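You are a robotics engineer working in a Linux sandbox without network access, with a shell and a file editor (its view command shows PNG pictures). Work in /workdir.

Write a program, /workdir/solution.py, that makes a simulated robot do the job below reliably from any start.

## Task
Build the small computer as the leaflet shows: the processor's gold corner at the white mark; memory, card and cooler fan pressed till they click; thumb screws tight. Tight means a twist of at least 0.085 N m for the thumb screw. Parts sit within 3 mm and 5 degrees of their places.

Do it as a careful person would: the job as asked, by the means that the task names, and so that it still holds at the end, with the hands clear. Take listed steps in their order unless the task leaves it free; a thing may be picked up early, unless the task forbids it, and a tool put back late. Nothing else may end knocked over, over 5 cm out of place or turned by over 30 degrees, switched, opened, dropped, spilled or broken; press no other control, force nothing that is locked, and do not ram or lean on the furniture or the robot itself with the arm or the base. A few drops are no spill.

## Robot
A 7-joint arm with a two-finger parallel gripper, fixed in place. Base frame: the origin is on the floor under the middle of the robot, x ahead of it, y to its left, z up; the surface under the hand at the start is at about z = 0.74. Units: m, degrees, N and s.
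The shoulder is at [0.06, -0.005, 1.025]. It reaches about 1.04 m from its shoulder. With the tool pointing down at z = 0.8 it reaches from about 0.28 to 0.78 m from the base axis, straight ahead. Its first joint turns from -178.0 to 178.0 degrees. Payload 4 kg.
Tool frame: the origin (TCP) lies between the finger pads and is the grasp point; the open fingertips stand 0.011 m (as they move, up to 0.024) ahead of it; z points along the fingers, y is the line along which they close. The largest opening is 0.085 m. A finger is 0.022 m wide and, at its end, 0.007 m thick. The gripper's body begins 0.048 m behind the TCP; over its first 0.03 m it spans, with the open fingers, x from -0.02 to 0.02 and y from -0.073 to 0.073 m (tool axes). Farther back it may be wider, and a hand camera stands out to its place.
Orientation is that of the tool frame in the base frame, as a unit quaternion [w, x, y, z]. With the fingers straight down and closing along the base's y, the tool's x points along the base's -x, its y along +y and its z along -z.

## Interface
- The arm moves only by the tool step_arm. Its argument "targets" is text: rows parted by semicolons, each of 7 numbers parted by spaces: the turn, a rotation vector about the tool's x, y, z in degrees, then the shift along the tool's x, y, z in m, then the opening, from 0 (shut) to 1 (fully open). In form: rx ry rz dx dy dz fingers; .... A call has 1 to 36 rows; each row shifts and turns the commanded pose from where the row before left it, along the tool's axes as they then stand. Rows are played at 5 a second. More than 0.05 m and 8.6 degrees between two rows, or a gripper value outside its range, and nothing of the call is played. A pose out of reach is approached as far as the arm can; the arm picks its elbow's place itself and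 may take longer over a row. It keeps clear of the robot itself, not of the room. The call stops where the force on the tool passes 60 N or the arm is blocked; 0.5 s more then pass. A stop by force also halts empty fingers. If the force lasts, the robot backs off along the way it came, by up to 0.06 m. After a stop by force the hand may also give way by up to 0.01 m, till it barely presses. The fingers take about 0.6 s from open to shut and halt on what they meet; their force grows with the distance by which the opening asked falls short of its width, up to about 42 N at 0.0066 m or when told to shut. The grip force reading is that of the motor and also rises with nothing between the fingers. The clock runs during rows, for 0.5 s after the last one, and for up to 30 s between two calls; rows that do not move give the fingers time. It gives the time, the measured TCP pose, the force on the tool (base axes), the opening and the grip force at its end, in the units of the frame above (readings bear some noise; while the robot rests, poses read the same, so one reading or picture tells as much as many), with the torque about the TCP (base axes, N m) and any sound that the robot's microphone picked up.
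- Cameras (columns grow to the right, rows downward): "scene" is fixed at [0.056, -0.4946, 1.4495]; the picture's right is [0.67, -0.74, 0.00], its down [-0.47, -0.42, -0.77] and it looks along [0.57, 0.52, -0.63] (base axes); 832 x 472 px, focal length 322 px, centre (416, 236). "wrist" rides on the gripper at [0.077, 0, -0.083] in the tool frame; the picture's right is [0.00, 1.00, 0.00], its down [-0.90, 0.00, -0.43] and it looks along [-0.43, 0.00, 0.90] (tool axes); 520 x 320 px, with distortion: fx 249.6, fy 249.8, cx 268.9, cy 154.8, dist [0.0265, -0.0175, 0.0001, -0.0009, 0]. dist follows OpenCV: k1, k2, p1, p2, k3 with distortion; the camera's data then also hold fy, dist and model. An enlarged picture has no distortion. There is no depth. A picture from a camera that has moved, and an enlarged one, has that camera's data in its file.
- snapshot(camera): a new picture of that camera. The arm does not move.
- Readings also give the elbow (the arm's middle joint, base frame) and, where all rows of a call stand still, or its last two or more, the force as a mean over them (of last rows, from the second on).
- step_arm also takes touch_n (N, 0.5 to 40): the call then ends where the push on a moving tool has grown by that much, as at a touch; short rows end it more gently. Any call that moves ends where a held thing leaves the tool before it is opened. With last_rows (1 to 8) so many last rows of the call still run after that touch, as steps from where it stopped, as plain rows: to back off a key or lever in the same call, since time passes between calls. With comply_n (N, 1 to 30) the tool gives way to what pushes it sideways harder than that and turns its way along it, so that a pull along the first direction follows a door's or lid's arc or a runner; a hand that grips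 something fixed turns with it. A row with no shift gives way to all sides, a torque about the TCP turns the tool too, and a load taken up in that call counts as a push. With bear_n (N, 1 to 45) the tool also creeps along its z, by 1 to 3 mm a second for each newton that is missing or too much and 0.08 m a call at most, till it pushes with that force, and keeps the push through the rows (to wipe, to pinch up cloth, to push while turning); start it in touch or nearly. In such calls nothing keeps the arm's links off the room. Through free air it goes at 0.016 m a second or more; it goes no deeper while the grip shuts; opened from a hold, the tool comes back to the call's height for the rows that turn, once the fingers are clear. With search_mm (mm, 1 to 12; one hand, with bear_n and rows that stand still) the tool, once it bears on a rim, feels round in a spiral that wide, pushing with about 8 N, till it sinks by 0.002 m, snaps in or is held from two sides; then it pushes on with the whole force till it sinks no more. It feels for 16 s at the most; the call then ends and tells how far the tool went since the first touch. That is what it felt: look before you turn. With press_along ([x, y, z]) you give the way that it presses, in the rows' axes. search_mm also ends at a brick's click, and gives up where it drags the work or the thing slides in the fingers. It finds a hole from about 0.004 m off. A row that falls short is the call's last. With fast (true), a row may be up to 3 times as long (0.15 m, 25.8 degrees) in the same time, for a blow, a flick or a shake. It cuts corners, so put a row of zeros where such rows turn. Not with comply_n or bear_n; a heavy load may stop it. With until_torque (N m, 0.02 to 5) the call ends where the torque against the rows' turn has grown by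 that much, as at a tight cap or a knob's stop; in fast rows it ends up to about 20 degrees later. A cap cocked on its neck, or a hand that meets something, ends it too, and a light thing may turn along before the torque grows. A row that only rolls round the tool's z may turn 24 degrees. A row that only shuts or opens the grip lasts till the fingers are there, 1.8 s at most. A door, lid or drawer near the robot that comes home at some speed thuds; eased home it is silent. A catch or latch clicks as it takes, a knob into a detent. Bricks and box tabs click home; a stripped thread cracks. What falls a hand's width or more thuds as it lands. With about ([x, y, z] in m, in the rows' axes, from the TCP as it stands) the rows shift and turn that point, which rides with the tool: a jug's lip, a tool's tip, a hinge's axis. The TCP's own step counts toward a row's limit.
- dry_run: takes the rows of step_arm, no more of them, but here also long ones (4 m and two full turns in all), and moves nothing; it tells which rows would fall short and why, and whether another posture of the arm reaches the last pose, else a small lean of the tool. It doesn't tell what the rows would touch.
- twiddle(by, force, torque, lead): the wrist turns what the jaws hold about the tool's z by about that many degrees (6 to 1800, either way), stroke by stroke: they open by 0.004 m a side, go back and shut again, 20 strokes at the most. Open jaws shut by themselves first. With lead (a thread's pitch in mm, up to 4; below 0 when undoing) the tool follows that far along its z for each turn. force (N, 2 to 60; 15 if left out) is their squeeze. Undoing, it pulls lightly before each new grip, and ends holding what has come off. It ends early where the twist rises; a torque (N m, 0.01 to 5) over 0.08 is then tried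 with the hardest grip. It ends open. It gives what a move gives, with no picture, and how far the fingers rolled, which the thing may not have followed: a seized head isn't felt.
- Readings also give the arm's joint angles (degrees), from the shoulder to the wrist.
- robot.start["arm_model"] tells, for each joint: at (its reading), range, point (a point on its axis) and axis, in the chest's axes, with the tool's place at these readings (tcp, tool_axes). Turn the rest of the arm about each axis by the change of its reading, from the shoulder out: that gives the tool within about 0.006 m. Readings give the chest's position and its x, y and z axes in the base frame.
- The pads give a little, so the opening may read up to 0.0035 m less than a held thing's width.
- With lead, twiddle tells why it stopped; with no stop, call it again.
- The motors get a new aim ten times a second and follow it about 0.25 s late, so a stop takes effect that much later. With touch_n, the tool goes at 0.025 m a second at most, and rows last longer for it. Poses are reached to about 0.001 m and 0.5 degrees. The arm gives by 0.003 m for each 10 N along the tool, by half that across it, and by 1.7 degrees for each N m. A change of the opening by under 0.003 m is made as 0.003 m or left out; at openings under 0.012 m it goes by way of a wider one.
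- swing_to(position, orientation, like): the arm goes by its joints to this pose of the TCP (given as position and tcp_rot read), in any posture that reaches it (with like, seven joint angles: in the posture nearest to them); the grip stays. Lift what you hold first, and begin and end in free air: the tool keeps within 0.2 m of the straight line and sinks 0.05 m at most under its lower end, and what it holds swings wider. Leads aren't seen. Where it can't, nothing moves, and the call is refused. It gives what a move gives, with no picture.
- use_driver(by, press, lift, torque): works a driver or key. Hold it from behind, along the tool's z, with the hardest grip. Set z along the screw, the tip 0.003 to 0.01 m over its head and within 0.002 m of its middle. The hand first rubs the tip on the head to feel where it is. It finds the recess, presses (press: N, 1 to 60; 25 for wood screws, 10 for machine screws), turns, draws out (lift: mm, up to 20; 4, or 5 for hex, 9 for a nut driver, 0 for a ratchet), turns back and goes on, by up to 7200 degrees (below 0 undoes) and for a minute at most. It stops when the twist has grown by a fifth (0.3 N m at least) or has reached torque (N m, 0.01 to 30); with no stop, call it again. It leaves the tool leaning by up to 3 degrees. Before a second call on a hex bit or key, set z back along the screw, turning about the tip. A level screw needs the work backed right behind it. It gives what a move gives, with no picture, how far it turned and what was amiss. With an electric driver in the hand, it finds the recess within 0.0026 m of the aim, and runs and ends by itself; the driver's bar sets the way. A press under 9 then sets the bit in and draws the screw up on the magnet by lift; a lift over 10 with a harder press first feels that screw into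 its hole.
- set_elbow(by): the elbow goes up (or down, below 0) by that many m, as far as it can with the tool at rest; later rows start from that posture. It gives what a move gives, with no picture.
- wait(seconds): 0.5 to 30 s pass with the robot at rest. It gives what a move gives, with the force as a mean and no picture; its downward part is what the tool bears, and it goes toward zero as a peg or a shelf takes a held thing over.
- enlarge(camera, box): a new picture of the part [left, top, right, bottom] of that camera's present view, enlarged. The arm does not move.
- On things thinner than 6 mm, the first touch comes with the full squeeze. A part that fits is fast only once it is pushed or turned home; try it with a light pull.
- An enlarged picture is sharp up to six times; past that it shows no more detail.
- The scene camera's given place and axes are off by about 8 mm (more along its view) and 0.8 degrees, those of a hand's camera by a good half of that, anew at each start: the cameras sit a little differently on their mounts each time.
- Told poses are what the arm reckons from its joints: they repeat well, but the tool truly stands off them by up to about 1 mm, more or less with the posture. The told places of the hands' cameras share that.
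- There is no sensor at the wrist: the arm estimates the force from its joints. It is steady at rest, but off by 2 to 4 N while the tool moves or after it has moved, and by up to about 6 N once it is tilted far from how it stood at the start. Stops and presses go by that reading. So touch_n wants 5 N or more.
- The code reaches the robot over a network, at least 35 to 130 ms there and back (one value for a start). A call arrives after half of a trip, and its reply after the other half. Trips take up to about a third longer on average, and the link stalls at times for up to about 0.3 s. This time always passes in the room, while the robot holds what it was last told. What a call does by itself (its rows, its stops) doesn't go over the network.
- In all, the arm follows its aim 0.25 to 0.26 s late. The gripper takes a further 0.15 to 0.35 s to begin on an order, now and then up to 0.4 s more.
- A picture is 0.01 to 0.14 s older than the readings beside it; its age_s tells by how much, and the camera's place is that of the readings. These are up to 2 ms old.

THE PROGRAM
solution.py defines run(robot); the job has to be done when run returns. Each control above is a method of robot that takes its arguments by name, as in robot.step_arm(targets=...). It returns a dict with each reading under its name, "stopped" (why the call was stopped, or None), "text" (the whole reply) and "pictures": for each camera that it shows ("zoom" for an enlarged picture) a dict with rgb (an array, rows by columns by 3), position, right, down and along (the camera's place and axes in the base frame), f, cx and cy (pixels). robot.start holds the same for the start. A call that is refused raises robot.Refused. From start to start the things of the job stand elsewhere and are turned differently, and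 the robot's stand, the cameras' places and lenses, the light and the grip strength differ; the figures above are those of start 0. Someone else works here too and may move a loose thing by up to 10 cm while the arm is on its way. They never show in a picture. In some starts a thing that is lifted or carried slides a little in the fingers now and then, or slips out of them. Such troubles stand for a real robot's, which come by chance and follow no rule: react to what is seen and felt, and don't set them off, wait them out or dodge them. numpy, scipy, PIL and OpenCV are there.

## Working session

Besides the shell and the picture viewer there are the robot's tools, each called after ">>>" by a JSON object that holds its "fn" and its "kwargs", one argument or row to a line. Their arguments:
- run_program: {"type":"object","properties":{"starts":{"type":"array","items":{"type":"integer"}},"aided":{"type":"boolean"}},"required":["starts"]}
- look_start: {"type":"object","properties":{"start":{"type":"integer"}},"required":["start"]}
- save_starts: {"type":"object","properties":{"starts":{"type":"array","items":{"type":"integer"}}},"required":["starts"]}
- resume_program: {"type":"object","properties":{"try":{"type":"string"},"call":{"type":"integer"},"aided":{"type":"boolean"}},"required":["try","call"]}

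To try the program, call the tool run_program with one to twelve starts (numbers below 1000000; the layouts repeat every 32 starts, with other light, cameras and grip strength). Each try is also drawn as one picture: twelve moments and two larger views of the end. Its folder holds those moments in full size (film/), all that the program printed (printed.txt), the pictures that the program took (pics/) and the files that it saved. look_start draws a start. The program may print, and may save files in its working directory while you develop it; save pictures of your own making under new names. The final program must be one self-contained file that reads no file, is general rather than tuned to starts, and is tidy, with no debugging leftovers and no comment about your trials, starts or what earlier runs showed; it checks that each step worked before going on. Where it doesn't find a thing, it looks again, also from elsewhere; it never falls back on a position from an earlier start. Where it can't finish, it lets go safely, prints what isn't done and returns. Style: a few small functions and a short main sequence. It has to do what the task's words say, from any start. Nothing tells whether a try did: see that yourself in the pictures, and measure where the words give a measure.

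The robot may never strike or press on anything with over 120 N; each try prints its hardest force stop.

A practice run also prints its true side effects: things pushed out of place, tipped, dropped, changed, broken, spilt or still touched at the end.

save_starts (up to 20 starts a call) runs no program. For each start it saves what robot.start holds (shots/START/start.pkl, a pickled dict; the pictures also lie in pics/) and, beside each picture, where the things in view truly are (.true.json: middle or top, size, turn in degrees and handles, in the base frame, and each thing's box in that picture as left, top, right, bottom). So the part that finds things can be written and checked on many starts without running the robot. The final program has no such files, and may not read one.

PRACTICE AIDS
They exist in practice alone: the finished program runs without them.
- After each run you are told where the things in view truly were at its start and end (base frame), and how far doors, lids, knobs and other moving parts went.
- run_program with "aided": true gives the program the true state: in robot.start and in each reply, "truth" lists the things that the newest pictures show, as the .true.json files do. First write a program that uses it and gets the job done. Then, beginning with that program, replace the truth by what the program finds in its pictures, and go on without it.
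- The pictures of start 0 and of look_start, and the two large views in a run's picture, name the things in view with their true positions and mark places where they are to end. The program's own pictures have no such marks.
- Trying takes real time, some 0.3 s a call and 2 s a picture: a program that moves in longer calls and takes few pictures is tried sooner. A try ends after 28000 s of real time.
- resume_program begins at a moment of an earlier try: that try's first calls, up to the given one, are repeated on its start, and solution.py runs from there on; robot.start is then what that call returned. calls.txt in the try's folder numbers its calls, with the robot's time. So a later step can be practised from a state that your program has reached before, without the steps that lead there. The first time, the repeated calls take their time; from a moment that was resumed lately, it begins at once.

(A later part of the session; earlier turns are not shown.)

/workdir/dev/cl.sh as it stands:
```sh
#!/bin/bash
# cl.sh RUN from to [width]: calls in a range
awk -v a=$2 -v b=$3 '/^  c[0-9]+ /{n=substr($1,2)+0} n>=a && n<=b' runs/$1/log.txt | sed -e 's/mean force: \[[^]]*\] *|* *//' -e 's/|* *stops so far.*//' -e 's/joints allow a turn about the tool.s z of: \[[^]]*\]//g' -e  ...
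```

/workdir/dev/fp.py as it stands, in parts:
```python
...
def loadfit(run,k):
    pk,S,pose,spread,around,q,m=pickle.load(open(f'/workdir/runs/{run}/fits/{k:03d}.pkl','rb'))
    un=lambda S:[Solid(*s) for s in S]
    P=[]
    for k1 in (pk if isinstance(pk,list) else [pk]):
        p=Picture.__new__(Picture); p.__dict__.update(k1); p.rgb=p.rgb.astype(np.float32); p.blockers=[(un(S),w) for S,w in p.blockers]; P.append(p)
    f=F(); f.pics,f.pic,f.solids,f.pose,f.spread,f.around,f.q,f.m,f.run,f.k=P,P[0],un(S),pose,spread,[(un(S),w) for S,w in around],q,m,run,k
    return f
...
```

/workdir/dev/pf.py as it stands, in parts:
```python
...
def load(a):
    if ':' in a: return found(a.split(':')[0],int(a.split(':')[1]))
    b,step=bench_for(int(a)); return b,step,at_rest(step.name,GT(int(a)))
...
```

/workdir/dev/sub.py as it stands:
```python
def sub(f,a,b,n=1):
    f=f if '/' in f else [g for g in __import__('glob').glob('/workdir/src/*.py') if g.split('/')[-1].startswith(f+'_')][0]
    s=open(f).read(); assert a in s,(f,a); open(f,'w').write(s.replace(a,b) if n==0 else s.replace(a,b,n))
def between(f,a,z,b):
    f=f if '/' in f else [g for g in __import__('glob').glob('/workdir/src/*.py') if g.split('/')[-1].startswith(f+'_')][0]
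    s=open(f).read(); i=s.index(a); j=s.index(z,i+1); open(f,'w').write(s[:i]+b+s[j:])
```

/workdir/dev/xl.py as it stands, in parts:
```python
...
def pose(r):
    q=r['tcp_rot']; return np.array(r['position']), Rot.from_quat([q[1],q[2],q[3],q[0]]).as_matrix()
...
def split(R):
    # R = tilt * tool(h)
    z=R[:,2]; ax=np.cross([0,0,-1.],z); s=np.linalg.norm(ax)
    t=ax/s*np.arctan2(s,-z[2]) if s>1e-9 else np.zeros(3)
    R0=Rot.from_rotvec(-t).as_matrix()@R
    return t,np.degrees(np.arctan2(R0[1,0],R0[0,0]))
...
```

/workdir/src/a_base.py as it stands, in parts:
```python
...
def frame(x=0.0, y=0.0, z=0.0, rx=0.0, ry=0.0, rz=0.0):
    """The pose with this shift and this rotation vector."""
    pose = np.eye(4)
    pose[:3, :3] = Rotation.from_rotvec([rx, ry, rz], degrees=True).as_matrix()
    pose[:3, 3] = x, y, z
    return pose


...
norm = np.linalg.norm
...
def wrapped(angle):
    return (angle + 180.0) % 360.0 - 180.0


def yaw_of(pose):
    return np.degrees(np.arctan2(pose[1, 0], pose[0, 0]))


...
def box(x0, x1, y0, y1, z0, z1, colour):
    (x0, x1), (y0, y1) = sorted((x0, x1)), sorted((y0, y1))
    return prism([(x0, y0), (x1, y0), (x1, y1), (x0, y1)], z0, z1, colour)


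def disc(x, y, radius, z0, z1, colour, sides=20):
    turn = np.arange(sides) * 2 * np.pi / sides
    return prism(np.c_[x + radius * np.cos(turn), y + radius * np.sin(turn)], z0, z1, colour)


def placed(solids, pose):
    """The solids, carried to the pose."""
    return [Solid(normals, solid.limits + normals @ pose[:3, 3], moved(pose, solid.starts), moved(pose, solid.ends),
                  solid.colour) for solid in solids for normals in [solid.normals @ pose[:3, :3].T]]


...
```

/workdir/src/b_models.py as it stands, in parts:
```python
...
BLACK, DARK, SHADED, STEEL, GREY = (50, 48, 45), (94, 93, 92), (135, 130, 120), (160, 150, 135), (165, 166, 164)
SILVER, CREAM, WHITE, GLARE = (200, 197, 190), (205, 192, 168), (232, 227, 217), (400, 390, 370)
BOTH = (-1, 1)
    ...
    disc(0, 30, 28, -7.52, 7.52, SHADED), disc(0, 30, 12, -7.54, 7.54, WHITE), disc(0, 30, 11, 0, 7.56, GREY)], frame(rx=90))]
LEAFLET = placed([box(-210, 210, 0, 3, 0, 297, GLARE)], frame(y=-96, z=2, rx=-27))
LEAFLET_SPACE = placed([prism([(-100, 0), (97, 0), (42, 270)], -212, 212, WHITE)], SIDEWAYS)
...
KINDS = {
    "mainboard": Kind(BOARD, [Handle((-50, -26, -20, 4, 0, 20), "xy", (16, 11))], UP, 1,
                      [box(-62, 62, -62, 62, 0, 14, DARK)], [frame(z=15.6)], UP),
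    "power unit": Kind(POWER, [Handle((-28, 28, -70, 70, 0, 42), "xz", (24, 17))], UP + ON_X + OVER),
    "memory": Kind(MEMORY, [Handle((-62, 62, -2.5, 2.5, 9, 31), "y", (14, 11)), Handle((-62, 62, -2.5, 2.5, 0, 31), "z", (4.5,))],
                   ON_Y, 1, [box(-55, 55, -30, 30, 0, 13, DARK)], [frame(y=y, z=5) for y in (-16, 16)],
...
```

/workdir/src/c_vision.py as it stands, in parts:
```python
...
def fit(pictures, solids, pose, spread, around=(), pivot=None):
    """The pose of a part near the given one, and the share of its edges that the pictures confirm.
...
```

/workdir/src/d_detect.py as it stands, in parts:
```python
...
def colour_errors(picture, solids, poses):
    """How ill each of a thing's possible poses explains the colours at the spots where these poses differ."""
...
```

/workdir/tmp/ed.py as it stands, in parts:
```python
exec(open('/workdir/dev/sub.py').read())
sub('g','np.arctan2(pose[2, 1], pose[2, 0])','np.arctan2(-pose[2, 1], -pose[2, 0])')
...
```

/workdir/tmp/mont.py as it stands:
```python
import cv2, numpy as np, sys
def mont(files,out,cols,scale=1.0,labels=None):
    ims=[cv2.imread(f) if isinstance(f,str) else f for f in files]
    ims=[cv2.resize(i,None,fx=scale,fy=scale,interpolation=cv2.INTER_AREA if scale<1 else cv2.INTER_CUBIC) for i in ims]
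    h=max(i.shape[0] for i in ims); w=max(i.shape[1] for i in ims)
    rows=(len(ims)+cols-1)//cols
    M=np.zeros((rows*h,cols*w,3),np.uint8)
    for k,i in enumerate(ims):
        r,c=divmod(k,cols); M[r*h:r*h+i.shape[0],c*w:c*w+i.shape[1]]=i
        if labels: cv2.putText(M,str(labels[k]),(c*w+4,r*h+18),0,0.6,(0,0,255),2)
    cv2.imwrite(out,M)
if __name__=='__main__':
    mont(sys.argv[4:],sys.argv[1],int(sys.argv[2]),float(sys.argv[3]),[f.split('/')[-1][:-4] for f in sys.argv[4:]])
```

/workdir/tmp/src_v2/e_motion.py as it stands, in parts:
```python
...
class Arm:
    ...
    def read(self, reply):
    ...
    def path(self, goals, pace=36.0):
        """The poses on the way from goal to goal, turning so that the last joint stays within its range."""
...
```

```bash
cd /workdir && for s in 7 3 11 13 14 16 17 18; do echo "--- $s"; sed -n '/== step 12 /,/== step 13 /p' runs/031_start$s/log.txt | grep -e "inspect d" -e colour_err -e result | cut -c1-150 | sed 's/  */ /g'; done; python - <<'E'
import pickle,glob
for f in sorted(glob.glob('/workdir/runs/02[48]_*/truth.pkl')):
    T=pickle.load(open(f,'rb')); fan=case=None
    for n in sorted(T):
        for t in T[n]:
            if t['name']=='white case fan': fan=t
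            if t['name']=='small computer case': case=t
    print(f.split('/')[-2], fan and (fan['centre'][2], fan['yaw']), case and case['yaw'])
E
```

```text
--- 7
 fit#175 inspect d [ 0.1 -0.18 -0. -0. 0. 1.01] m 0.66 cpu 0.2
 fit#176 inspect d [-0.09 0.17 -0. -0. -0. 1.02] m 0.73 cpu 0.1
 colour_errors [1. 1.]
result [ 0.27 0.37 -0. -0. -0. 0.05] 0.92 askew [ 0.82 0.2 -0.28 -0.17 -0.57 0.05] 0.96
--- 3
 fit#170 inspect d [ 0.6 0.01 -0. 0. -0. 0.18] m 0.66 cpu 0.2
 fit#171 inspect d [-0.59 -0.01 -0. -0. 0. 0.19] m 0.72 cpu 0.1
 colour_errors [1. 1.]
result [ 1.27 0.28 0. -0. -0. 0.21] 0.91 askew [ 5.97 -1.12 2.59 -1.33 -3.37 0.17] 0.67
--- 11
 fit#164 inspect d [-0.07 -0.3 -0. -0. -0. -0.98] m 0.79 cpu 0.1
 fit#165 inspect d [ 0.07 0.33 -0. 0. 0. -0.97] m 0.76 cpu 0.1
 colour_errors [1. 1.]
result [ 0.72 -0.1 0. -0. 0. 0.69] 0.94 askew [ 0.23 -0.42 0.12 -0.31 0.43 0.64] 0.96
--- 13
 fit#155 inspect d [-0.16 0.13 -0. -0. 0. 0.17] m 0.76 cpu 0.1
 fit#156 inspect d [ 0.17 -0.09 -0. 0. -0. 0.18] m 0.76 cpu 0.2
 colour_errors [1. 1.]
result [-0.21 -0.17 -0. -0. 0. -0.13] 0.66 askew [-0.25 -0.23 -0.07 0.02 0.06 -0.19] 0.66
--- 14
 fit#157 inspect d [-0.22 0.23 -0. 0. 0. -0.32] m 0.63 cpu 0.2
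 fit#158 inspect d [ 0.22 -0.23 -0. -0. -0. -0.33] m 0.68 cpu 0.2
 colour_errors [1. 1.]
result [ 0.72 0.52 -0. 0. -0. 0.05] 0.9 askew [ 4.2 -0.34 1.48 -0.84 -2.71 0.05] 0.76
--- 16
 fit#155 inspect d [-0.04 -0.11 -0. 0. 0. -0.17] m 0.76 cpu 0.2
 fit#156 inspect d [ 0.04 0.14 -0. -0. -0. -0.17] m 0.76 cpu 0.2
 colour_errors [1. 1.]
result [ 0.11 0.06 -0. 0. -0. -0.09] 0.74 askew [ 0.26 0.15 -0.4 0.19 -0.18 -0.05] 0.75
--- 17
 fit#171 inspect d [-0.26 0.08 -0. 0. -0. 0.24] m 0.71 cpu 0.2
 fit#172 inspect d [ 0.26 -0.08 -0. -0. 0. 0.24] m 0.78 cpu 0.2
 colour_errors [1. 1.]
result [-0.08 -0.16 -0. -0. -0. 0.04] 0.91 askew [-0.36 -0.19 -1.11 -0.02 -0.07 0.05] 0.98
--- 18
 fit#166 inspect d [-0.57 -0.01 -0. -0. -0. -0.93] m 0.67 cpu 0.2
 fit#167 inspect d [ 0.56 0.05 -0. 0. 0. -0.95] m 0.68 cpu 0.2
 colour_errors [0.04 0.05]
result [ 0.73 -0.04 0. 0. -0. -0.11] 0.94 askew [ 1.58 0.14 0.35 0.17 -0.67 -0.11] 0.96
024_start0 (0.778, -90.0) -90.0
024_start10 (0.77, -152.0) -45.0
024_start11 (0.77, -94.0) -90.0
024_start12 (0.778, -45.0) -45.0
024_start13 (0.77, -72.0) -90.0
024_start3 (0.778, -45.0) -45.0
024_start4 (0.778, -45.0) -45.0
024_start6 (0.778, -45.0) -45.0
024_start8 (0.778, -45.0) -45.0
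024_start9 (0.778, -45.0) -45.0
028_start0 (0.778, -90.0) -90.0
028_start1 (0.778, 135.0) -45.0
028_start10 (0.778, 135.0) -45.0
028_start12 (0.778, -45.0) -45.0
028_start2 (0.778, 135.0) -45.0
028_start4 (0.778, 135.0) -45.0
028_start7 (0.778, -45.0) -45.0
028_start9 (0.778, 30.0) -45.0
```

```bash
cd /workdir; cat tmp/mm.py; cat dev/fp.py | head -30; python - <<'E'
import pickle,cv2,numpy as np
ims=[]
for s,k in ((7,175),(3,170),(11,164),(13,155),(14,157),(16,155),(17,171),(18,166)):
    pk=pickle.load(open('/workdir/runs/031_start%d/fits/%03d.pkl'%(s,k),'rb'))[0][0]
    im=cv2.resize(pk['rgb'][...,::-1],(520,320)).copy(); cv2.putText(im,str(s),(5,25),0,0.8,(0,0,255),2); ims.append(im)
ims.append(np.zeros_like(ims[0]))
cv2.imwrite('/workdir/tmp/a.png',np.vstack([np.hstack(ims[i:i+3]) for i in (0,3,6)]))
E
ls tmp/v63* tmp/v6*.png
```

```text
import sys; sys.path.insert(0,'/workdir/tmp')
from mont import *
def fit(im,w,h):
    if isinstance(im,int): im=cv2.imread(f'/workdir/tmp/v{im:02d}.png')
    if isinstance(im,str): im=cv2.imread(im)
    s=min(w/im.shape[1],h/im.shape[0]); return cv2.resize(im,None,fx=s,fy=s,interpolation=cv2.INTER_AREA if s<1 else cv2.INTER_CUBIC)
def M(ids,out='/workdir/tmp/m.png',w=640,h=400,c=3,labels=None): mont([fit(i,w,h) for i in ids],out,c,1.0,labels or [i if isinstance(i,int) else (i.split('/')[-1][:-4] if isinstance(i,str) else k) for k,i in enumerate(ids)])
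# load saved fits
import pickle,re,glob,sys,os
exec(open('/workdir/dev/mt.py').read().replace("V=pickle.load","V=0 and pickle.load").replace("+pickle.load(open('/workdir/runs/007_start15/views.pkl','rb'))",""))
for f in ('a_base','b_models','c_vision','d_detect'): exec(open(f'/workdir/src/{f}.py').read())
np.set_printoptions(suppress=True,linewidth=200,precision=2)
class F: pass
def loadfit(run,k):
    pk,S,pose,spread,around,q,m=pickle.load(open(f'/workdir/runs/{run}/fits/{k:03d}.pkl','rb'))
    un=lambda S:[Solid(*s) for s in S]
    P=[]
    for k1 in (pk if isinstance(pk,list) else [pk]):
        p=Picture.__new__(Picture); p.__dict__.update(k1); p.rgb=p.rgb.astype(np.float32); p.blockers=[(un(S),w) for S,w in p.blockers]; P.append(p)
    f=F(); f.pics,f.pic,f.solids,f.pose,f.spread,f.around,f.q,f.m,f.run,f.k=P,P[0],un(S),pose,spread,[(un(S),w) for S,w in around],q,m,run,k
    return f
def listfits(run,who=None,kind=None):
    out=[];cur=None
    for l in open(f'/workdir/runs/{run}/log.txt'):
        m=re.match(r'== step (\d+) (.*) after',l)
        if m: cur=m.group(2)
        m=re.match(r' *fit#(\d+) (\w+)',l)
        if m and (who is None or m.group(2) in who) and (kind is None or cur==kind) and os.path.exists(f'/workdir/runs/{run}/fits/{int(m.group(1)):03d}.pkl'): out.append(int(m.group(1)))
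    return out
def rigid(A,B):
    a,b=A.mean(0),B.mean(0); U,_,Vt=np.linalg.svd((B-b).T@(A-a)); R=U@np.diag([1,1,np.linalg.det(U@Vt)])@Vt; T=np.eye(4); T[:3,:3]=R; T[:3,3]=b-R@a; return T
def tune2(text,obs,rounds=(4,3,2,1.5),dimprior=1.0):
    """obs: (pic, pose, prior sd (6), around)"""
    names=[];vals=[]
    def sub(m):
        s=m.group(1)
        if '=' in s: n,v=s.split('=')
tmp/v60.png
tmp/v61.png
tmp/v62.png
tmp/v63.png
tmp/v63.png
```

View /workdir/tmp/a.png

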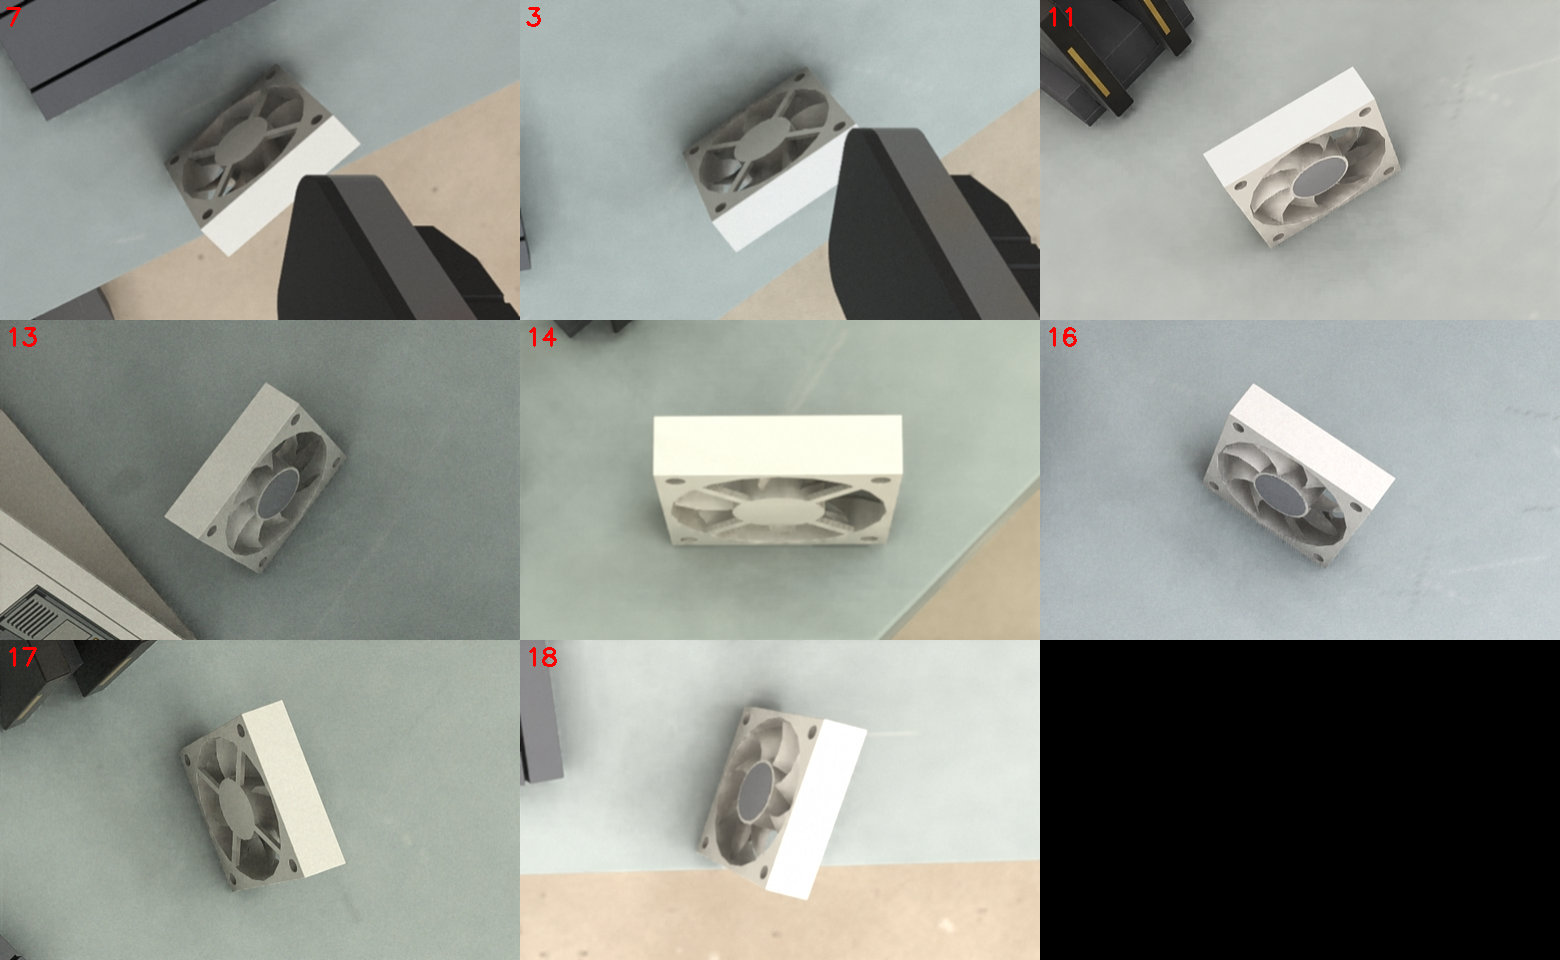

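View /workdir/tmp/v63.png

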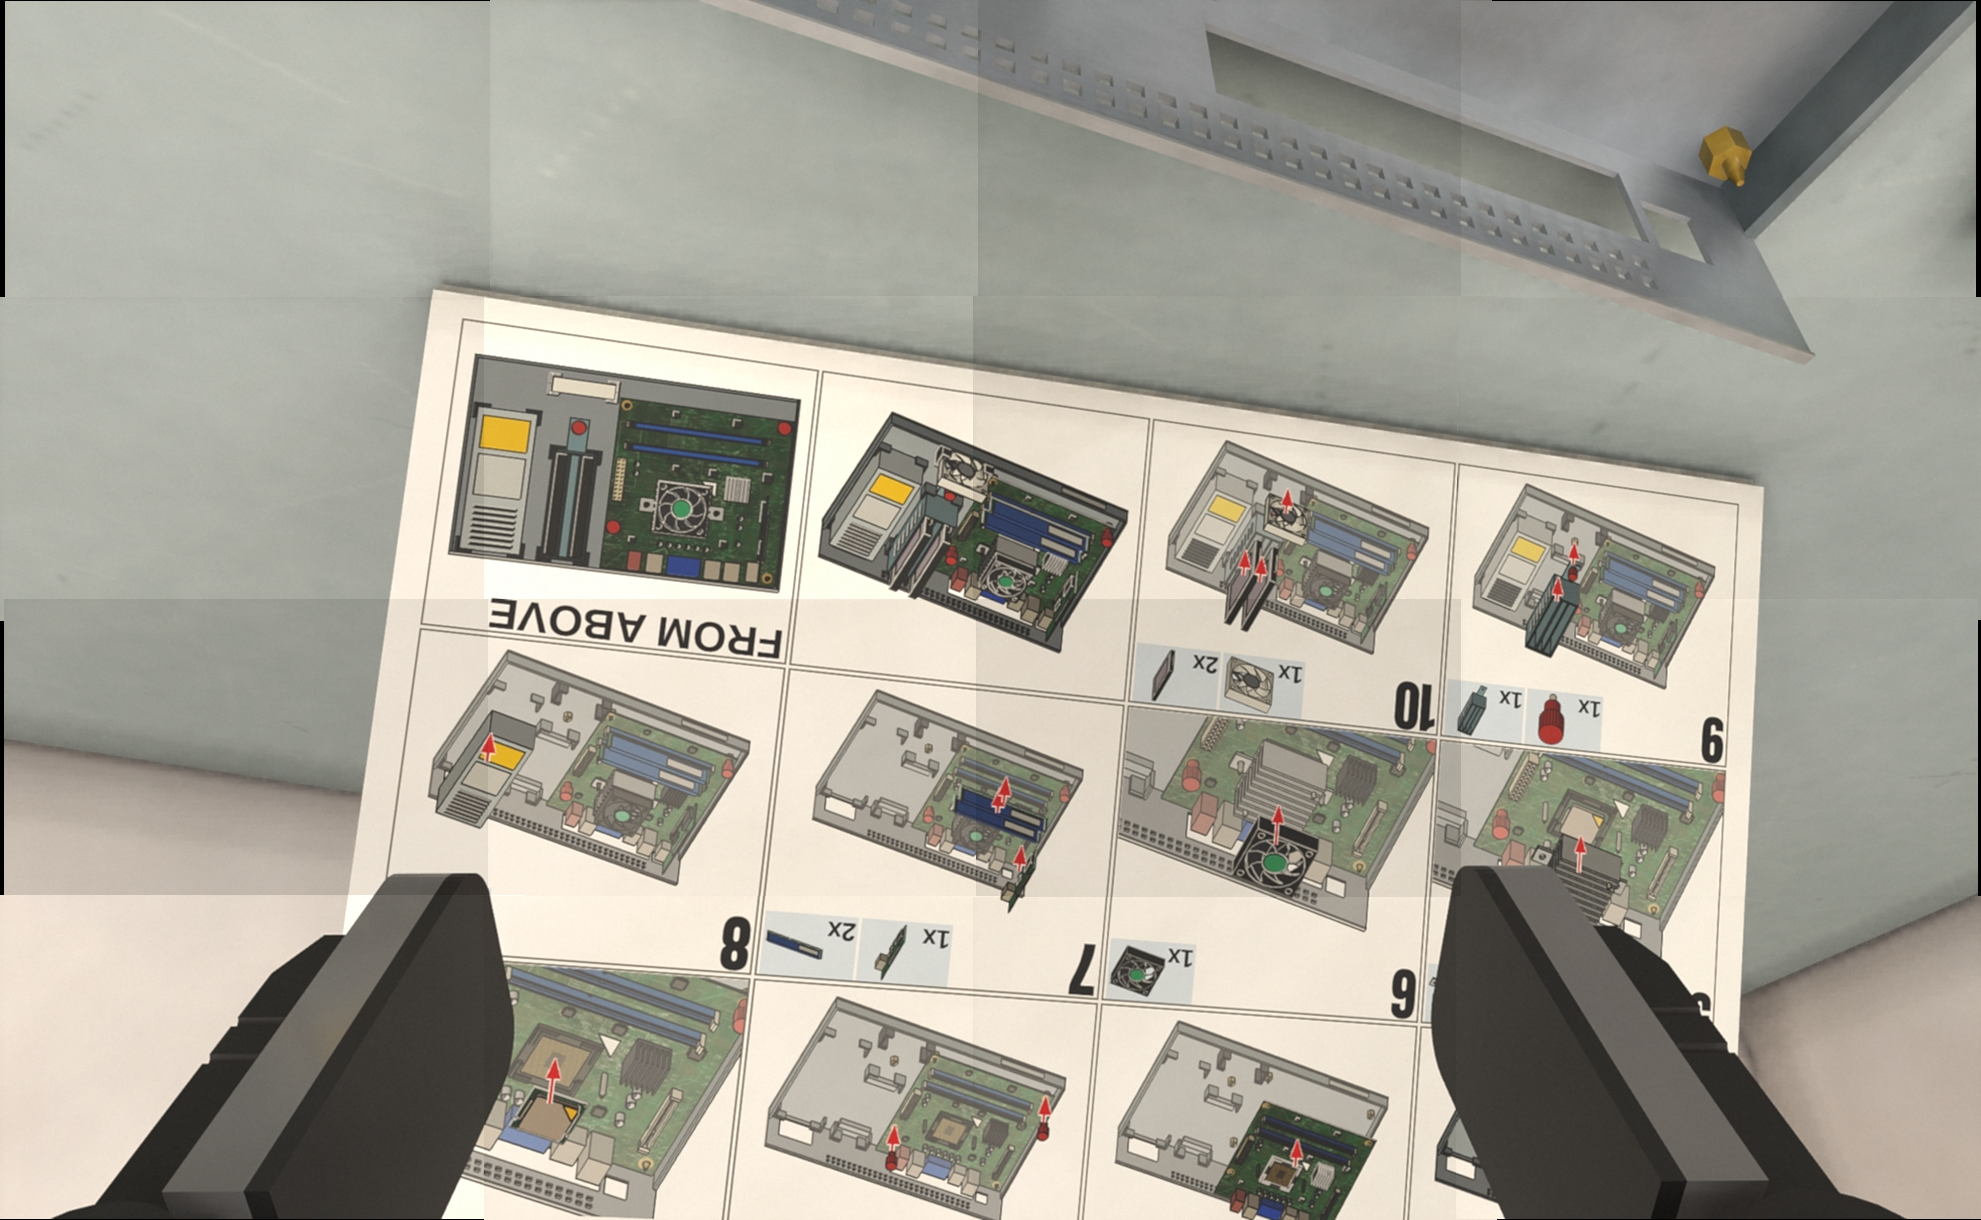

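```bash
cd /workdir && ls tmp/*.png | head -100 | tr '\n' ' '; ls -la runs | head -30; python - <<'E'
import pickle
T=pickle.load(open('/workdir/runs/031_start7/truth.pkl','rb'))
n=max(T); print(T[n][0]); print([ (t['name'], t.get('goal') or t.get('place')) for t in T[n]]); print(set(k for n in T for t in T[n] for k in t))
E
```

```text
tmp/a.png tmp/m.png tmp/m2.png tmp/v00.png tmp/v01.png tmp/v02.png tmp/v03.png tmp/v04.png tmp/v05.png tmp/v06.png tmp/v07.png tmp/v08.png tmp/v09.png tmp/v10.png tmp/v11.png tmp/v12.png tmp/v13.png tmp/v14.png tmp/v15.png tmp/v16.png tmp/v17.png tmp/v18.png tmp/v19.png tmp/v20.png tmp/v21.png tmp/v22.png tmp/v23.png tmp/v24.png tmp/v25.png tmp/v26.png tmp/v27.png tmp/v28.png tmp/v29.png tmp/v30.png tmp/v31.png tmp/v32.png tmp/v33.png tmp/v34.png tmp/v35.png tmp/v36.png tmp/v37.png tmp/v38.png tmp/v39.png tmp/v40.png tmp/v41.png tmp/v42.png tmp/v43.png tmp/v44.png tmp/v45.png tmp/v46.png tmp/v47.png tmp/v48.png tmp/v49.png tmp/v50.png tmp/v51.png tmp/v52.png tmp/v53.png tmp/v54.png tmp/v55.png tmp/v56.png tmp/v57.png tmp/v58.png tmp/v59.png tmp/v60.png tmp/v61.png tmp/v62.png tmp/v63.png total 352
drwxr-xr-x 88 agent agent 4096 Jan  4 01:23 .
drwxr-xr-x  9 agent agent 4096 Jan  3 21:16 ..
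drwxr-xr-x  3 agent agent 4096 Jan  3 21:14 002_start1
drwxr-xr-x  2 agent agent 4096 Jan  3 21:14 003_start8
drwxr-xr-x  2 agent agent 4096 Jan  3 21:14 004_start8
drwxr-xr-x  2 agent agent 4096 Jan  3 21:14 005_start8
drwxr-xr-x  2 agent agent 4096 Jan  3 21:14 006_start15
drwxr-xr-x  2 agent agent 4096 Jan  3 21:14 007_start15
drwxr-xr-x  2 agent agent 4096 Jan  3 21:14 008_start15
drwxr-xr-x  2 agent agent 4096 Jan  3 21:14 009_start15
drwxr-xr-x  2 agent agent 4096 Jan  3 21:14 010_start0
drwxr-xr-x  2 agent agent 4096 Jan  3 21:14 010_start1
drwxr-xr-x  2 agent agent 4096 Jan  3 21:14 010_start2
drwxr-xr-x  2 agent agent 4096 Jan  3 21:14 010_start3
drwxr-xr-x  2 agent agent 4096 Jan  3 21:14 010_start4
drwxr-xr-x  2 agent agent 4096 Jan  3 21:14 010_start5
drwxr-xr-x  2 agent agent 4096 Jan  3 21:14 010_start6
drwxr-xr-x  2 agent agent 4096 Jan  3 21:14 010_start7
drwxr-xr-x  2 agent agent 4096 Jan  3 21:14 010_start8
drwxr-xr-x  2 agent agent 4096 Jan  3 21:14 010_start9
drwxr-xr-x  3 agent agent 4096 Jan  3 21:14 011_start15
drwxr-xr-x  3 agent agent 4096 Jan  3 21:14 012_start15
drwxr-xr-x  3 agent agent 4096 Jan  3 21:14 013_start1
drwxr-xr-x  3 agent agent 4096 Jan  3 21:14 013_start15
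drwxr-xr-x  3 agent agent 4096 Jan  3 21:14 013_start5
drwxr-xr-x  3 agent agent 4096 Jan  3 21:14 014_start1
drwxr-xr-x  3 agent agent 4096 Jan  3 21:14 014_start15
drwxr-xr-x  3 agent agent 4096 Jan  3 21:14 015_start1
drwxr-xr-x  3 agent agent 4096 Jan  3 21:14 015_start15
{'name': 'small mainboard', 'centre': [0.462, 0.426, 0.77], 'size': [0.17, 0.17, 0.028], 'yaw': -45.0, 'tilt': 0, 'foot_top_z': [0.756, 0.784]}
[('small mainboard', None), ('new processor', None), ('small heatsink', None), ('slim power unit', None), ('twin drive cage', None), ('small hard drive', None), ('small hard drive', None), ('white case fan', None), ('thumb screw', None), ('thumb screw', None), ('thumb screw', None), ('cooler fan', None), ('blue memory module', None), ('blue memory module', None), ('network card', None), ('small computer case', None)]
{'foot_top_z', 'yaw', 'centre', 'size', 'name', 'tilt'}
```

```bash
cd /workdir && cat dev/sub.py; cat dev/ev2.py | head -30; cat > dev/ei.py <<'E'
# collects inspect pictures with true yaw -> tmp/insp.pkl
import pickle,re,glob,sys,os
exec(open('/workdir/dev/fp.py').read())
NAMES={'mainboard':'small mainboard','power unit':'slim power unit','memory':'blue memory module','thumb screw':'thumb screw','cooler fan':'cooler fan','processor':'new processor','cage':'twin drive cage','drive':'small hard drive','card':'network card','heatsink':'small heatsink','case fan':'white case fan'}
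out=[]
for d in sorted(glob.glob('/workdir/runs/0*')):
    run=d.split('/')[-1]
    if int(run[:3])<24 or not os.path.exists(d+'/truth.pkl'): continue
    T=pickle.load(open(d+'/truth.pkl','rb'))
    if not T: continue
    k=None
    for l in open(d+'/log.txt'):
        m=re.match(r'== step (\d+) (.*) after call (\d+)',l)
        if m: k,name,n=int(m.group(1)),m.group(2),int(m.group(3))
        m=re.match(r'  c(\d+) ',l)
        if m: n=int(m.group(1))
        m=re.match(r' *fit#(\d+) inspect',l)
        if m and k is not None:
            st=pickle.load(open(d+'/state%02d.pkl'%k,'rb')); k=None
            if KINDS[name].symmetry>1: continue
            seats=[x[2] for x in st['lots'] if x[0]==name][0]; f=loadfit(run,int(m.group(1)))
            c=[t for j in sorted(T) if n<j<n+6 for t in T[j] if t['name']==NAMES[name] and norm(1000*np.array(t['centre'][:2])-f.pose[:2,3])<40]
            if c: out.append((run,int(m.group(1)),name,seats,c[0]['yaw']))
pickle.dump(out,open('/workdir/tmp/insp.pkl','wb'))
from collections import Counter; print(Counter(o[2] for o in out))
E
OMP_NUM_THREADS=1 python dev/ei.py
```

```text
def sub(f,a,b,n=1):
    f=f if '/' in f else [g for g in __import__('glob').glob('/workdir/src/*.py') if g.split('/')[-1].startswith(f+'_')][0]
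    s=open(f).read(); assert a in s,(f,a); open(f,'w').write(s.replace(a,b) if n==0 else s.replace(a,b,n))
def between(f,a,z,b):
    f=f if '/' in f else [g for g in __import__('glob').glob('/workdir/src/*.py') if g.split('/')[-1].startswith(f+'_')][0]
    s=open(f).read(); i=s.index(a); j=s.index(z,i+1); open(f,'w').write(s[:i]+b+s[j:])
exec(open('/workdir/dev/ev.py').read().split('def one')[0])
_dbg=[]
def one(i):
    d=drop(FILES[i]); n=d['name']; S=KINDS[n].solids; G=GT(i); t=time.time(); K=d['known']+known_before(i); f=f'/workdir/tmp/lf/c{i}.pkl'
    if os.environ.get('CACHE') and os.path.exists(f): poses,sc=pickle.load(open(f,'rb'))
    else: poses,sc=likely_poses(n,d['wide'],K,[],d['lost']); pickle.dump((poses,sc),open(f,'wb'))
    C=poses; P,m,sh=best_pose(n,d['near'],K,C,d['lost']); mi,ar,ma,Q=_dbg[-1]; mi=mi.max()-mi
    cv2.imwrite(f'/workdir/tmp/lf/r{i}.png',draw(d['near'][1],S,P,K)); pickle.dump(P,open(f'/workdir/tmp/lf/r{i}.pkl','wb'))
    return i,n,apart(n,G,P),m,sc,np.array([apart(n,G,q) for q in Q]).round(0),mi.round(0),ma,sh,time.time()-t
if __name__=='__main__':
    with mp.Pool(2) as pool: R=pool.map(one,[int(a) for a in sys.argv[1:]] or IDS,1)
    for r in R:
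        if r[2]>1.5 or os.environ.get('ALL'): print('%d %s err %.1f m %.2f sc %.2f | e'%(r[0],r[1][:6],*r[2:5]),r[5],'miss',r[6],'m',r[7])
    print('ok<1.5',sum(r[2]<1.5 for r in R),'ok<3',sum(r[2]<3 for r in R),'of',len(R),'t %.1f'%np.mean([r[-1] for r in R]),'min sc',np.sort([r[4] for r in R if r[2]<3])[:8],'min m',np.sort([r[3] for r in R if r[2]<3])[:8])
    print('share',[(r[0],r[1][:3],round(r[8],2),round(r[3],2)) for r in sorted(R,key=lambda r:r[8]) if r[2]<3][:14])Traceback (most recent call last):
  File "/workdir/dev/ei.py", line 19, in <module>
    st=pickle.load(open(d+'/state%02d.pkl'%k,'rb')); k=None
                   ~~~~^^^^^^^^^^^^^^^^^^^^^^^^^^^
FileNotFoundError: [Errno 2] No such file or directory: '/workdir/runs/026_start1/state02.pkl'
```

```bash
cd /workdir && sed -i "s/if m and k is not None:/if m and k is not None and os.path.exists(d+'\/state%02d.pkl'%k):/" dev/ei.py && OMP_NUM_THREADS=1 python dev/ei.py && cat > dev/ej.py <<'E'
# margins of the which-way-round decision
import pickle,re,glob,sys,os,multiprocessing as mp
exec(open('/workdir/dev/fp.py').read())
exec(open('/workdir/src/g_lost.py').read())
exec(open(os.environ['X']).read()) if os.environ.get('X') else None
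D=pickle.load(open('/workdir/tmp/insp.pkl','rb'))
def case(o):
    run,k,name,seats,yaw=o; f=loadfit(run,k); K=KINDS[name]
    S=K.stand+[s for seat in seats for s in placed(K.solids,seat)]
    poses,matches=zip(*(fit([f.pic],S,f.pose@frame(rz=t),[5,5,0,0,0,4]) for t in range(0,360,90 if name=='processor' else 180)))
    off={'card':0}.get(name,0)
    true=np.argmin([abs(wrapped(yaw_of(p)-yaw-off)) for p in poses])
    return f,S,poses,np.array(matches),true
def one(o):
    f,S,poses,m,true=case(o)
    e=judge(f.pic,S,poses,m)
    return o[2],o[0],o[1],np.delete(e,true).min()/e[true],m[true]-np.delete(m,true).max(),m[true]
if 'judge' not in globals():
    def judge(p,S,poses,m): return colour_errors(p,S,poses)/(m+.01)
if __name__=='__main__':
    with mp.Pool(2) as pool: R=pool.map(one,[o for o in D if not sys.argv[1:] or o[2] in sys.argv[1:]],1)
    for n in sorted(set(r[0] for r in R)):
        r=sorted([x for x in R if x[0]==n],key=lambda x:x[3]); print(n,len(r),'ratio',np.array([x[3] for x in r[:5]]),'med %.1f'%np.median([x[3] for x in r]),'dm',np.sort([x[4] for x in r])[:3],'m',np.sort([x[5] for x in r])[:3],r[0][1:3],r[1][1:3])
E
OMP_NUM_THREADS=1 python dev/ej.py
```

```text
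Counter({'memory': 70, 'drive': 59, 'mainboard': 44, 'processor': 38, 'card': 36, 'power unit': 32, 'cage': 32, 'case fan': 32})
cage 32 ratio [1.03 1.06 1.07 1.07 1.12] med 1.4 dm [0.03 0.03 0.04] m [0.69 0.69 0.7 ] ('031_start17', 152) ('031_start18', 147)
card 36 ratio [6.52 8.21 8.27 8.38 8.57] med 27.5 dm [0.18 0.19 0.21] m [0.72 0.73 0.74] ('027_start3', 129) ('025_start3', 96)
case fan 32 ratio [0.23 0.75 0.97 0.97 0.98] med 1.0 dm [-0.02 -0.02 -0.02] m [0.68 0.68 0.69] ('025_start6', 160) ('031_start18', 166)
drive 59 ratio [15.8  15.95 16.05 16.74 16.9 ] med 27.0 dm [0.37 0.37 0.37] m [0.58 0.71 0.74] ('028_start4', 166) ('025_start4', 169)
mainboard 44 ratio [16.36 16.55 17.28 17.57 18.1 ] med 20.7 dm [0.42 0.44 0.45] m [0.72 0.74 0.74] ('028_start4', 39) ('027_start9', 39)
memory 70 ratio [6.76 6.86 7.01 7.49 8.06] med 12.9 dm [0. 0. 0.] m [0.81 0.82 0.83] ('028_start9', 105) ('024_start9', 91)
power unit 32 ratio [13.93 14.09 14.1  17.03 17.21] med 20.8 dm [0.43 0.45 0.45] m [0.71 0.76 0.77] ('031_start13', 126) ('025_start13', 127)
processor 38 ratio [3.29 3.71 3.75 3.79 3.85] med 4.5 dm [0.01 0.05 0.05] m [0.64 0.64 0.64] ('031_start18', 77) ('024_start11', 60)
```

```bash
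cd /workdir && python - <<'E'
import pickle,cv2,numpy as np
ims=[]
D=[d for d in pickle.load(open('/workdir/tmp/insp.pkl','rb')) if d[2]=='cage' and d[0].startswith('031')][:6]
for r,k,*_ in D:
    pk=pickle.load(open('/workdir/runs/%s/fits/%03d.pkl'%(r,k),'rb'))[0][0]
    im=cv2.resize(pk['rgb'][...,::-1],(520,320)).copy(); cv2.putText(im,r,(5,25),0,0.8,(0,0,255),2); ims.append(im)
cv2.imwrite('/workdir/tmp/a.png',np.vstack([np.hstack(ims[i:i+3]) for i in (0,3)]))
E
```

```text
(no output)
```

View /workdir/tmp/a.png

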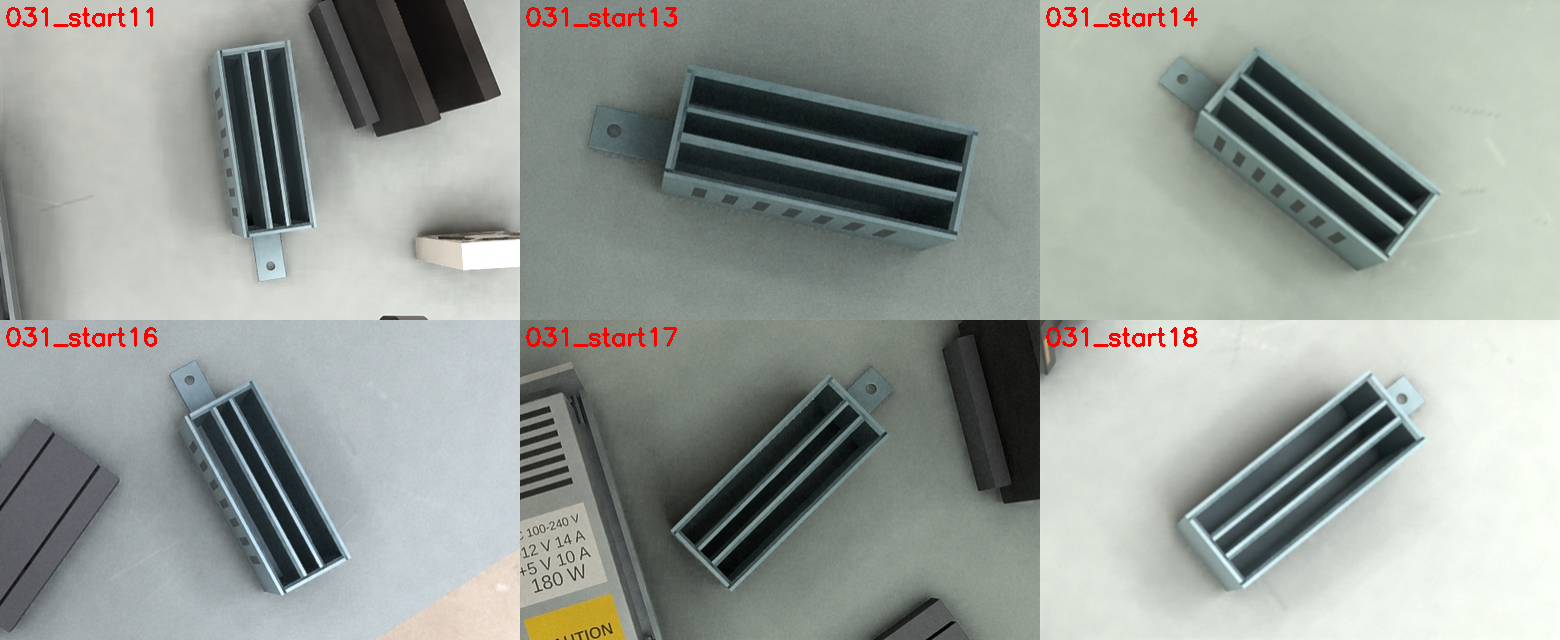

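```bash
cd /workdir && python - <<'E'
exec(open('/workdir/dev/sub.py').read())
between('b','FAN = [','LEAFLET =','''FAN = placed([box(-30, 30, -30, 30, -7.5, 7.5, WHITE), disc(0, 0, 28, -7.52, 7.52, SHADED),
              *(strut for side in BOTH for strut in placed([box(-28, 28, -1.5, 1.5, -7.53, 0, WHITE)], frame(rz=45 * side))),
              disc(0, 0, 12, -7.54, 7.54, WHITE), disc(0, 0, 11, 0, 7.56, SLATE)], frame(z=30, rx=90))
''')
sub('b','SILVER, CREAM, WHITE, GLARE = (200','SLATE, SILVER, CREAM, WHITE, GLARE = (140, 143, 146), (200')
E
cat > tmp/x1.py <<'E'
def judge(p,S,poses,m): return colour_errors(p,S,poses)
E
X=tmp/x1.py OMP_NUM_THREADS=1 python dev/ej.py cage "case fan"
```

```text
cage 32 ratio [1.   1.   1.   1.01 1.05] med 1.3 dm [0.03 0.03 0.04] m [0.69 0.69 0.7 ] ('028_start2', 159) ('031_start17', 152)
case fan 32 ratio [0.54 0.68 0.71 0.94 0.97] med 5.7 dm [0.08 0.08 0.09] m [0.68 0.68 0.69] ('025_start7', 176) ('031_start7', 175)
```

```bash
cd /workdir && cat > tmp/x1.py <<'E'
def judge(p,S,poses,m): return colour_errors(p,S,poses)*np.exp(-25*m)
E
X=tmp/x1.py OMP_NUM_THREADS=1 python dev/ej.py; cat dev/ev.py | head -40; dev/cl.sh 031_start14 486 499 170
```

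```text
cage 32 ratio [2.07 2.74 2.85 3.25 3.45] med 8.1 dm [0.03 0.03 0.04] m [0.69 0.69 0.7 ] ('031_start17', 152) ('025_start7', 169)
card 36 ratio [ 599.19  758.29 1259.58 1363.34 1365.63] med 2400159.6 dm [0.18 0.19 0.21] m [0.72 0.73 0.74] ('031_start13', 96) ('025_start3', 96)
case fan 32 ratio [ 5.2   5.3   9.41 10.26 11.18] med 104.0 dm [0.08 0.08 0.09] m [0.68 0.68 0.69] ('025_start7', 176) ('031_start7', 175)
drive 59 ratio [ 80531.91  83723.18  87531.62 230135.27 252558.3 ] med 3539835.5 dm [0.37 0.37 0.37] m [0.58 0.71 0.74] ('028_start4', 166) ('025_start4', 169)
mainboard 44 ratio [323833.07 494063.68 517044.93 607242.9  634696.66] med 1572879.4 dm [0.42 0.44 0.45] m [0.72 0.74 0.74] ('024_start4', 37) ('028_start4', 39)
memory 70 ratio [10.17 11.   13.26 24.83 27.39] med 209.0 dm [0. 0. 0.] m [0.81 0.82 0.83] ('028_start10', 110) ('024_start10', 108)
power unit 32 ratio [524071.98 567024.51 676641.56 775207.63 784119.79] med 1121978.4 dm [0.43 0.45 0.45] m [0.71 0.76 0.77] ('024_start8', 107) ('028_start1', 126)
processor 38 ratio [ 4.87 10.58 10.72 12.32 12.95] med 16.3 dm [0.01 0.05 0.05] m [0.64 0.64 0.64] ('027_start11', 69) ('031_start18', 77)
exec(open('/workdir/dev/gm.py').read())
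def apart(n,A,B,loose=False):
    S=KINDS[n].solids; pts=aspects_of(n).spots[:,:,3]+extent(S).mean(0); T=turns_of(n); m=extent(S).mean(0)
    if n=='case fan': T=[frame(*m)@frame(ry=a)@frame(*-m) for a in (0,90,180,270)]
    if n=='thumb screw': T=[frame(rz=a) for a in range(0,360,5)]
    if n=='processor' and A[2,2]<0: T=[frame(rz=a) for a in (0,90,180,270)]
    if loose: T=[frame(*m)@np.block([[a,np.zeros((3,1))],[np.zeros((1,3)),1]])@frame(*-m) for a in Rotation.create_group('O').as_matrix()]+T
    return min(norm(moved(A@t,pts)-moved(B,pts),axis=1).mean() for t in T)
IDS=[i for i in range(len(FILES)) if os.path.exists(f'/workdir/tmp/lf/gt{i}.pkl')]
def one(i):
    d=drop(FILES[i]); n=d['name']; S=KINDS[n].solids; G=GT(i); t=time.time()
    poses,sc=likely_poses(n,d['wide'],d['known']+known_before(i),d['lost'],170)
    e=[apart(n,G,p) for p in poses]; k=int(np.argmin(e))
    return i,n,e[0],apart(n,G,poses[0],True),sc[0],k,e[k],sc[k],time.time()-t
if __name__=='__main__':
    with mp.Pool(2) as pool: R=pool.map(one,[int(a) for a in sys.argv[1:]] or IDS,1)
    for r in R:
        if r[2]>3: print('%d %s err %.1f (box %.1f) sc %.2f | nearest #%d err %.1f sc %.2f'%(r[0],r[1][:6],*r[2:8]))
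    print('ok<3',sum(r[2]<3 for r in R),'ok<6',sum(r[2]<6 for r in R),'of',len(R),'t %.1f'%np.mean([r[-1] for r in R]),'min sc',sorted(round(r[4],2) for r in R if r[2]<6)[:8])
 c489 1402s go<move<align 4 [471.4 389. 891. ] F [1.5 0.3 0.0] w 9.6 g 48.6 
 c490 1410s shift<lower<insert 36 t7 [471.2 389. 847.7] F [0.8 1.3 -0.4] w 9.6 g 49.2 
 c491 1412s shift<lower<insert 7 t7 [471.4 389.4 844.1] F [0.5 -0.2 4.0] w 9.6 g 48.9 
depth [-0.42 0.31 -0.98 0.04 -0.02 -0.09]
 c492 1414s grip<release 3 [471.3 389.3 844.1] F [1.2 0.3 0.5] w 13.6 g 0.1 
 c493 1416s go<release 7 [471.3 389. 867.2] F [0.4 0.4 -1.2] w 13.6 g 0.1 
 c494 1418s go<move<check 6 [471. 389.3 912.4] F [-0.7 -0.5 1.2] w 85.2 g 0.2 
 fit#187 measure_host d [ 0.27 0.15 -0.52 0 0 -0.04] m 0.59
 fit#188 measure_host d [-0.02 0.02 0 0. 0. 0.02] m 0.59
 fit#189 check d [-1.14 0.4 0. 0. 0. 0.8 ] m 0.37
 fit#190 check d [-0.65 1.82 11.19 -1.74 -0.5 0. ] m 0.68
result [-1.14 0.4 0. 0. 0. 0.8 ] 0.37 askew [-0.65 1.82 14.19 -1.74 -0.5 0. ] 0.68
TROUBLE Trouble('it does not sit in its place') call 498
 c499 1422s grip<let_go 3 [471. 389.3 912.5] F [-0.7 -0.5 1.2] w 85.2 g 0.1 
```

```bash
cd /workdir && python -c "
import cv2,numpy as np
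cv2.imwrite('tmp/a.png',np.vstack([cv2.imread('runs/031_start14/fits/%d.jpg'%k) for k in (189,190)]))"; for k in 0 3 4 9 10 12 13 14; do echo -n "step $k: "; for f in runs/0{28,31}*/log.txt; do awk -v k=$k '/== step/{s=$3} s==k && /^result/{gsub(/[][]/," "); printf "%s/%s(%.0f) ", $8, $16, $12}' $f; done; echo; done
```

```text
step 0: 0.64/0.77(1) 0.75/0.76(0) 0.78/0.78(0) 0.74/0.75(0) 0.63/0.63(0) 0.78/0.79(0) 0.71/0.72(0) 0.76/0.77(0) 0.73/0.77(1) 0.74/0.76(0) 0.69/0.7(0) 0.79/0.78(0) 0.75/0.76(0) 0.67/0.69(1) 0.68/0.69(0) 0.73/0.74(0) 
step 3: 0.85/0.89(0) 0.81/0.88(-0) 0.86/0.89(-0) 0.85/0.93(-0) 0.81/0.84(-0) 0.84/0.88(-0) 0.83/0.86(-0) 0.83/0.91(-0) 0.81/0.91(-0) 0.84/0.87(-0) 0.82/0.84(0) 0.82/0.88(-0) 0.83/0.88(-0) 0.84/0.9(0) 0.85/0.86(0) 0.81/0.85(-0) 
step 4: 0.85/0.9(1) 0.89/0.9(0) 0.88/0.91(0) 0.87/0.9(1) 0.83/0.84(0) 0.88/0.92(1) 0.86/0.89(0) 0.9/0.91(0) 0.9/0.91(0) 0.87/0.91(1) 0.8/0.87(1) 0.88/0.9(0) 0.9/0.91(0) 0.82/0.87(1) 0.87/0.88(0) 0.81/0.87(1) 
step 9: 0.79/0.79(0) 0.74/0.83(-1) 0.82/0.88(-0) 0.76/0.85(-1) 0.76/0.87(-1) 0.61/0.86(-2) 0.67/0.84(-1) 0.72/0.85(-1) 0.77/0.87(-1) 0.75/0.84(-1) 0.68/0.86(-1) 0.81/0.86(-0) 0.79/0.85(-1) 0.7/0.81(-1) 0.66/0.86(-2) 0.71/0.82(-1) 
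step 10: 0.9/0.81(0) 0.85/0.9(-0) 0.93/0.93(-0) 0.89/0.9(-0) 0.81/0.75(-1) 0.89/0.94(-0) 0.82/0.9(-1) 0.84/0.79(-1) 0.89/0.77(-1) 0.86/0.8(-1) 0.76/0.84(-1) 0.9/0.8(-1) 0.9/0.77(-1) 0.79/0.75(-1) 0.84/0.87(-0) 0.87/0.9(-0) 
step 12: 0.83/0.93(-1) 0.94/0.97(-1) 0.89/0.99(-1) 0.91/0.57(-0) 0.89/0.79(2) 0.9/0.62(1) 0.91/0.73(2) 0.88/0.92(-0) 0.94/0.96(0) 0.66/0.66(-0) 0.9/0.76(1) 0.74/0.75(-0) 0.91/0.98(-1) 0.94/0.96(0) 0.91/0.67(3) 0.92/0.96(-0) 
step 13: 0.74/0.69(-1) 0.8/0.73(-2) 0.75/0.72(6) 0.46/0.4(11) 0.59/0.74(9) 0.67/0.54(5) 0.79/0.78(5) 0.75/0.72(13) 0.58/0.42(12) 0.6/0.75(14) 0.49/0.52(16) 0.75/0.76(4) 0.54/0.54(9) 0.36/0.62(3) 0.74/0.62(6) 0.67/0.78(13) 
step 14: 0.72/0.6(-0) 0.57/0.86(10) 0.76/0.69(13) 0.47/0.6(12) 0.63/0.78(10) 0.7/0.65(-0) 0.46/0.68(16) 0.7/0.64(7) 0.69/0.79(7) 0.37/0.68(14) 0.61/0.46(3) 0.63/0.72(10) 0.57/0.83(5) 0.44/0.73(4) 0.63/0.79(3) 0.63/0.7(-1) 
```

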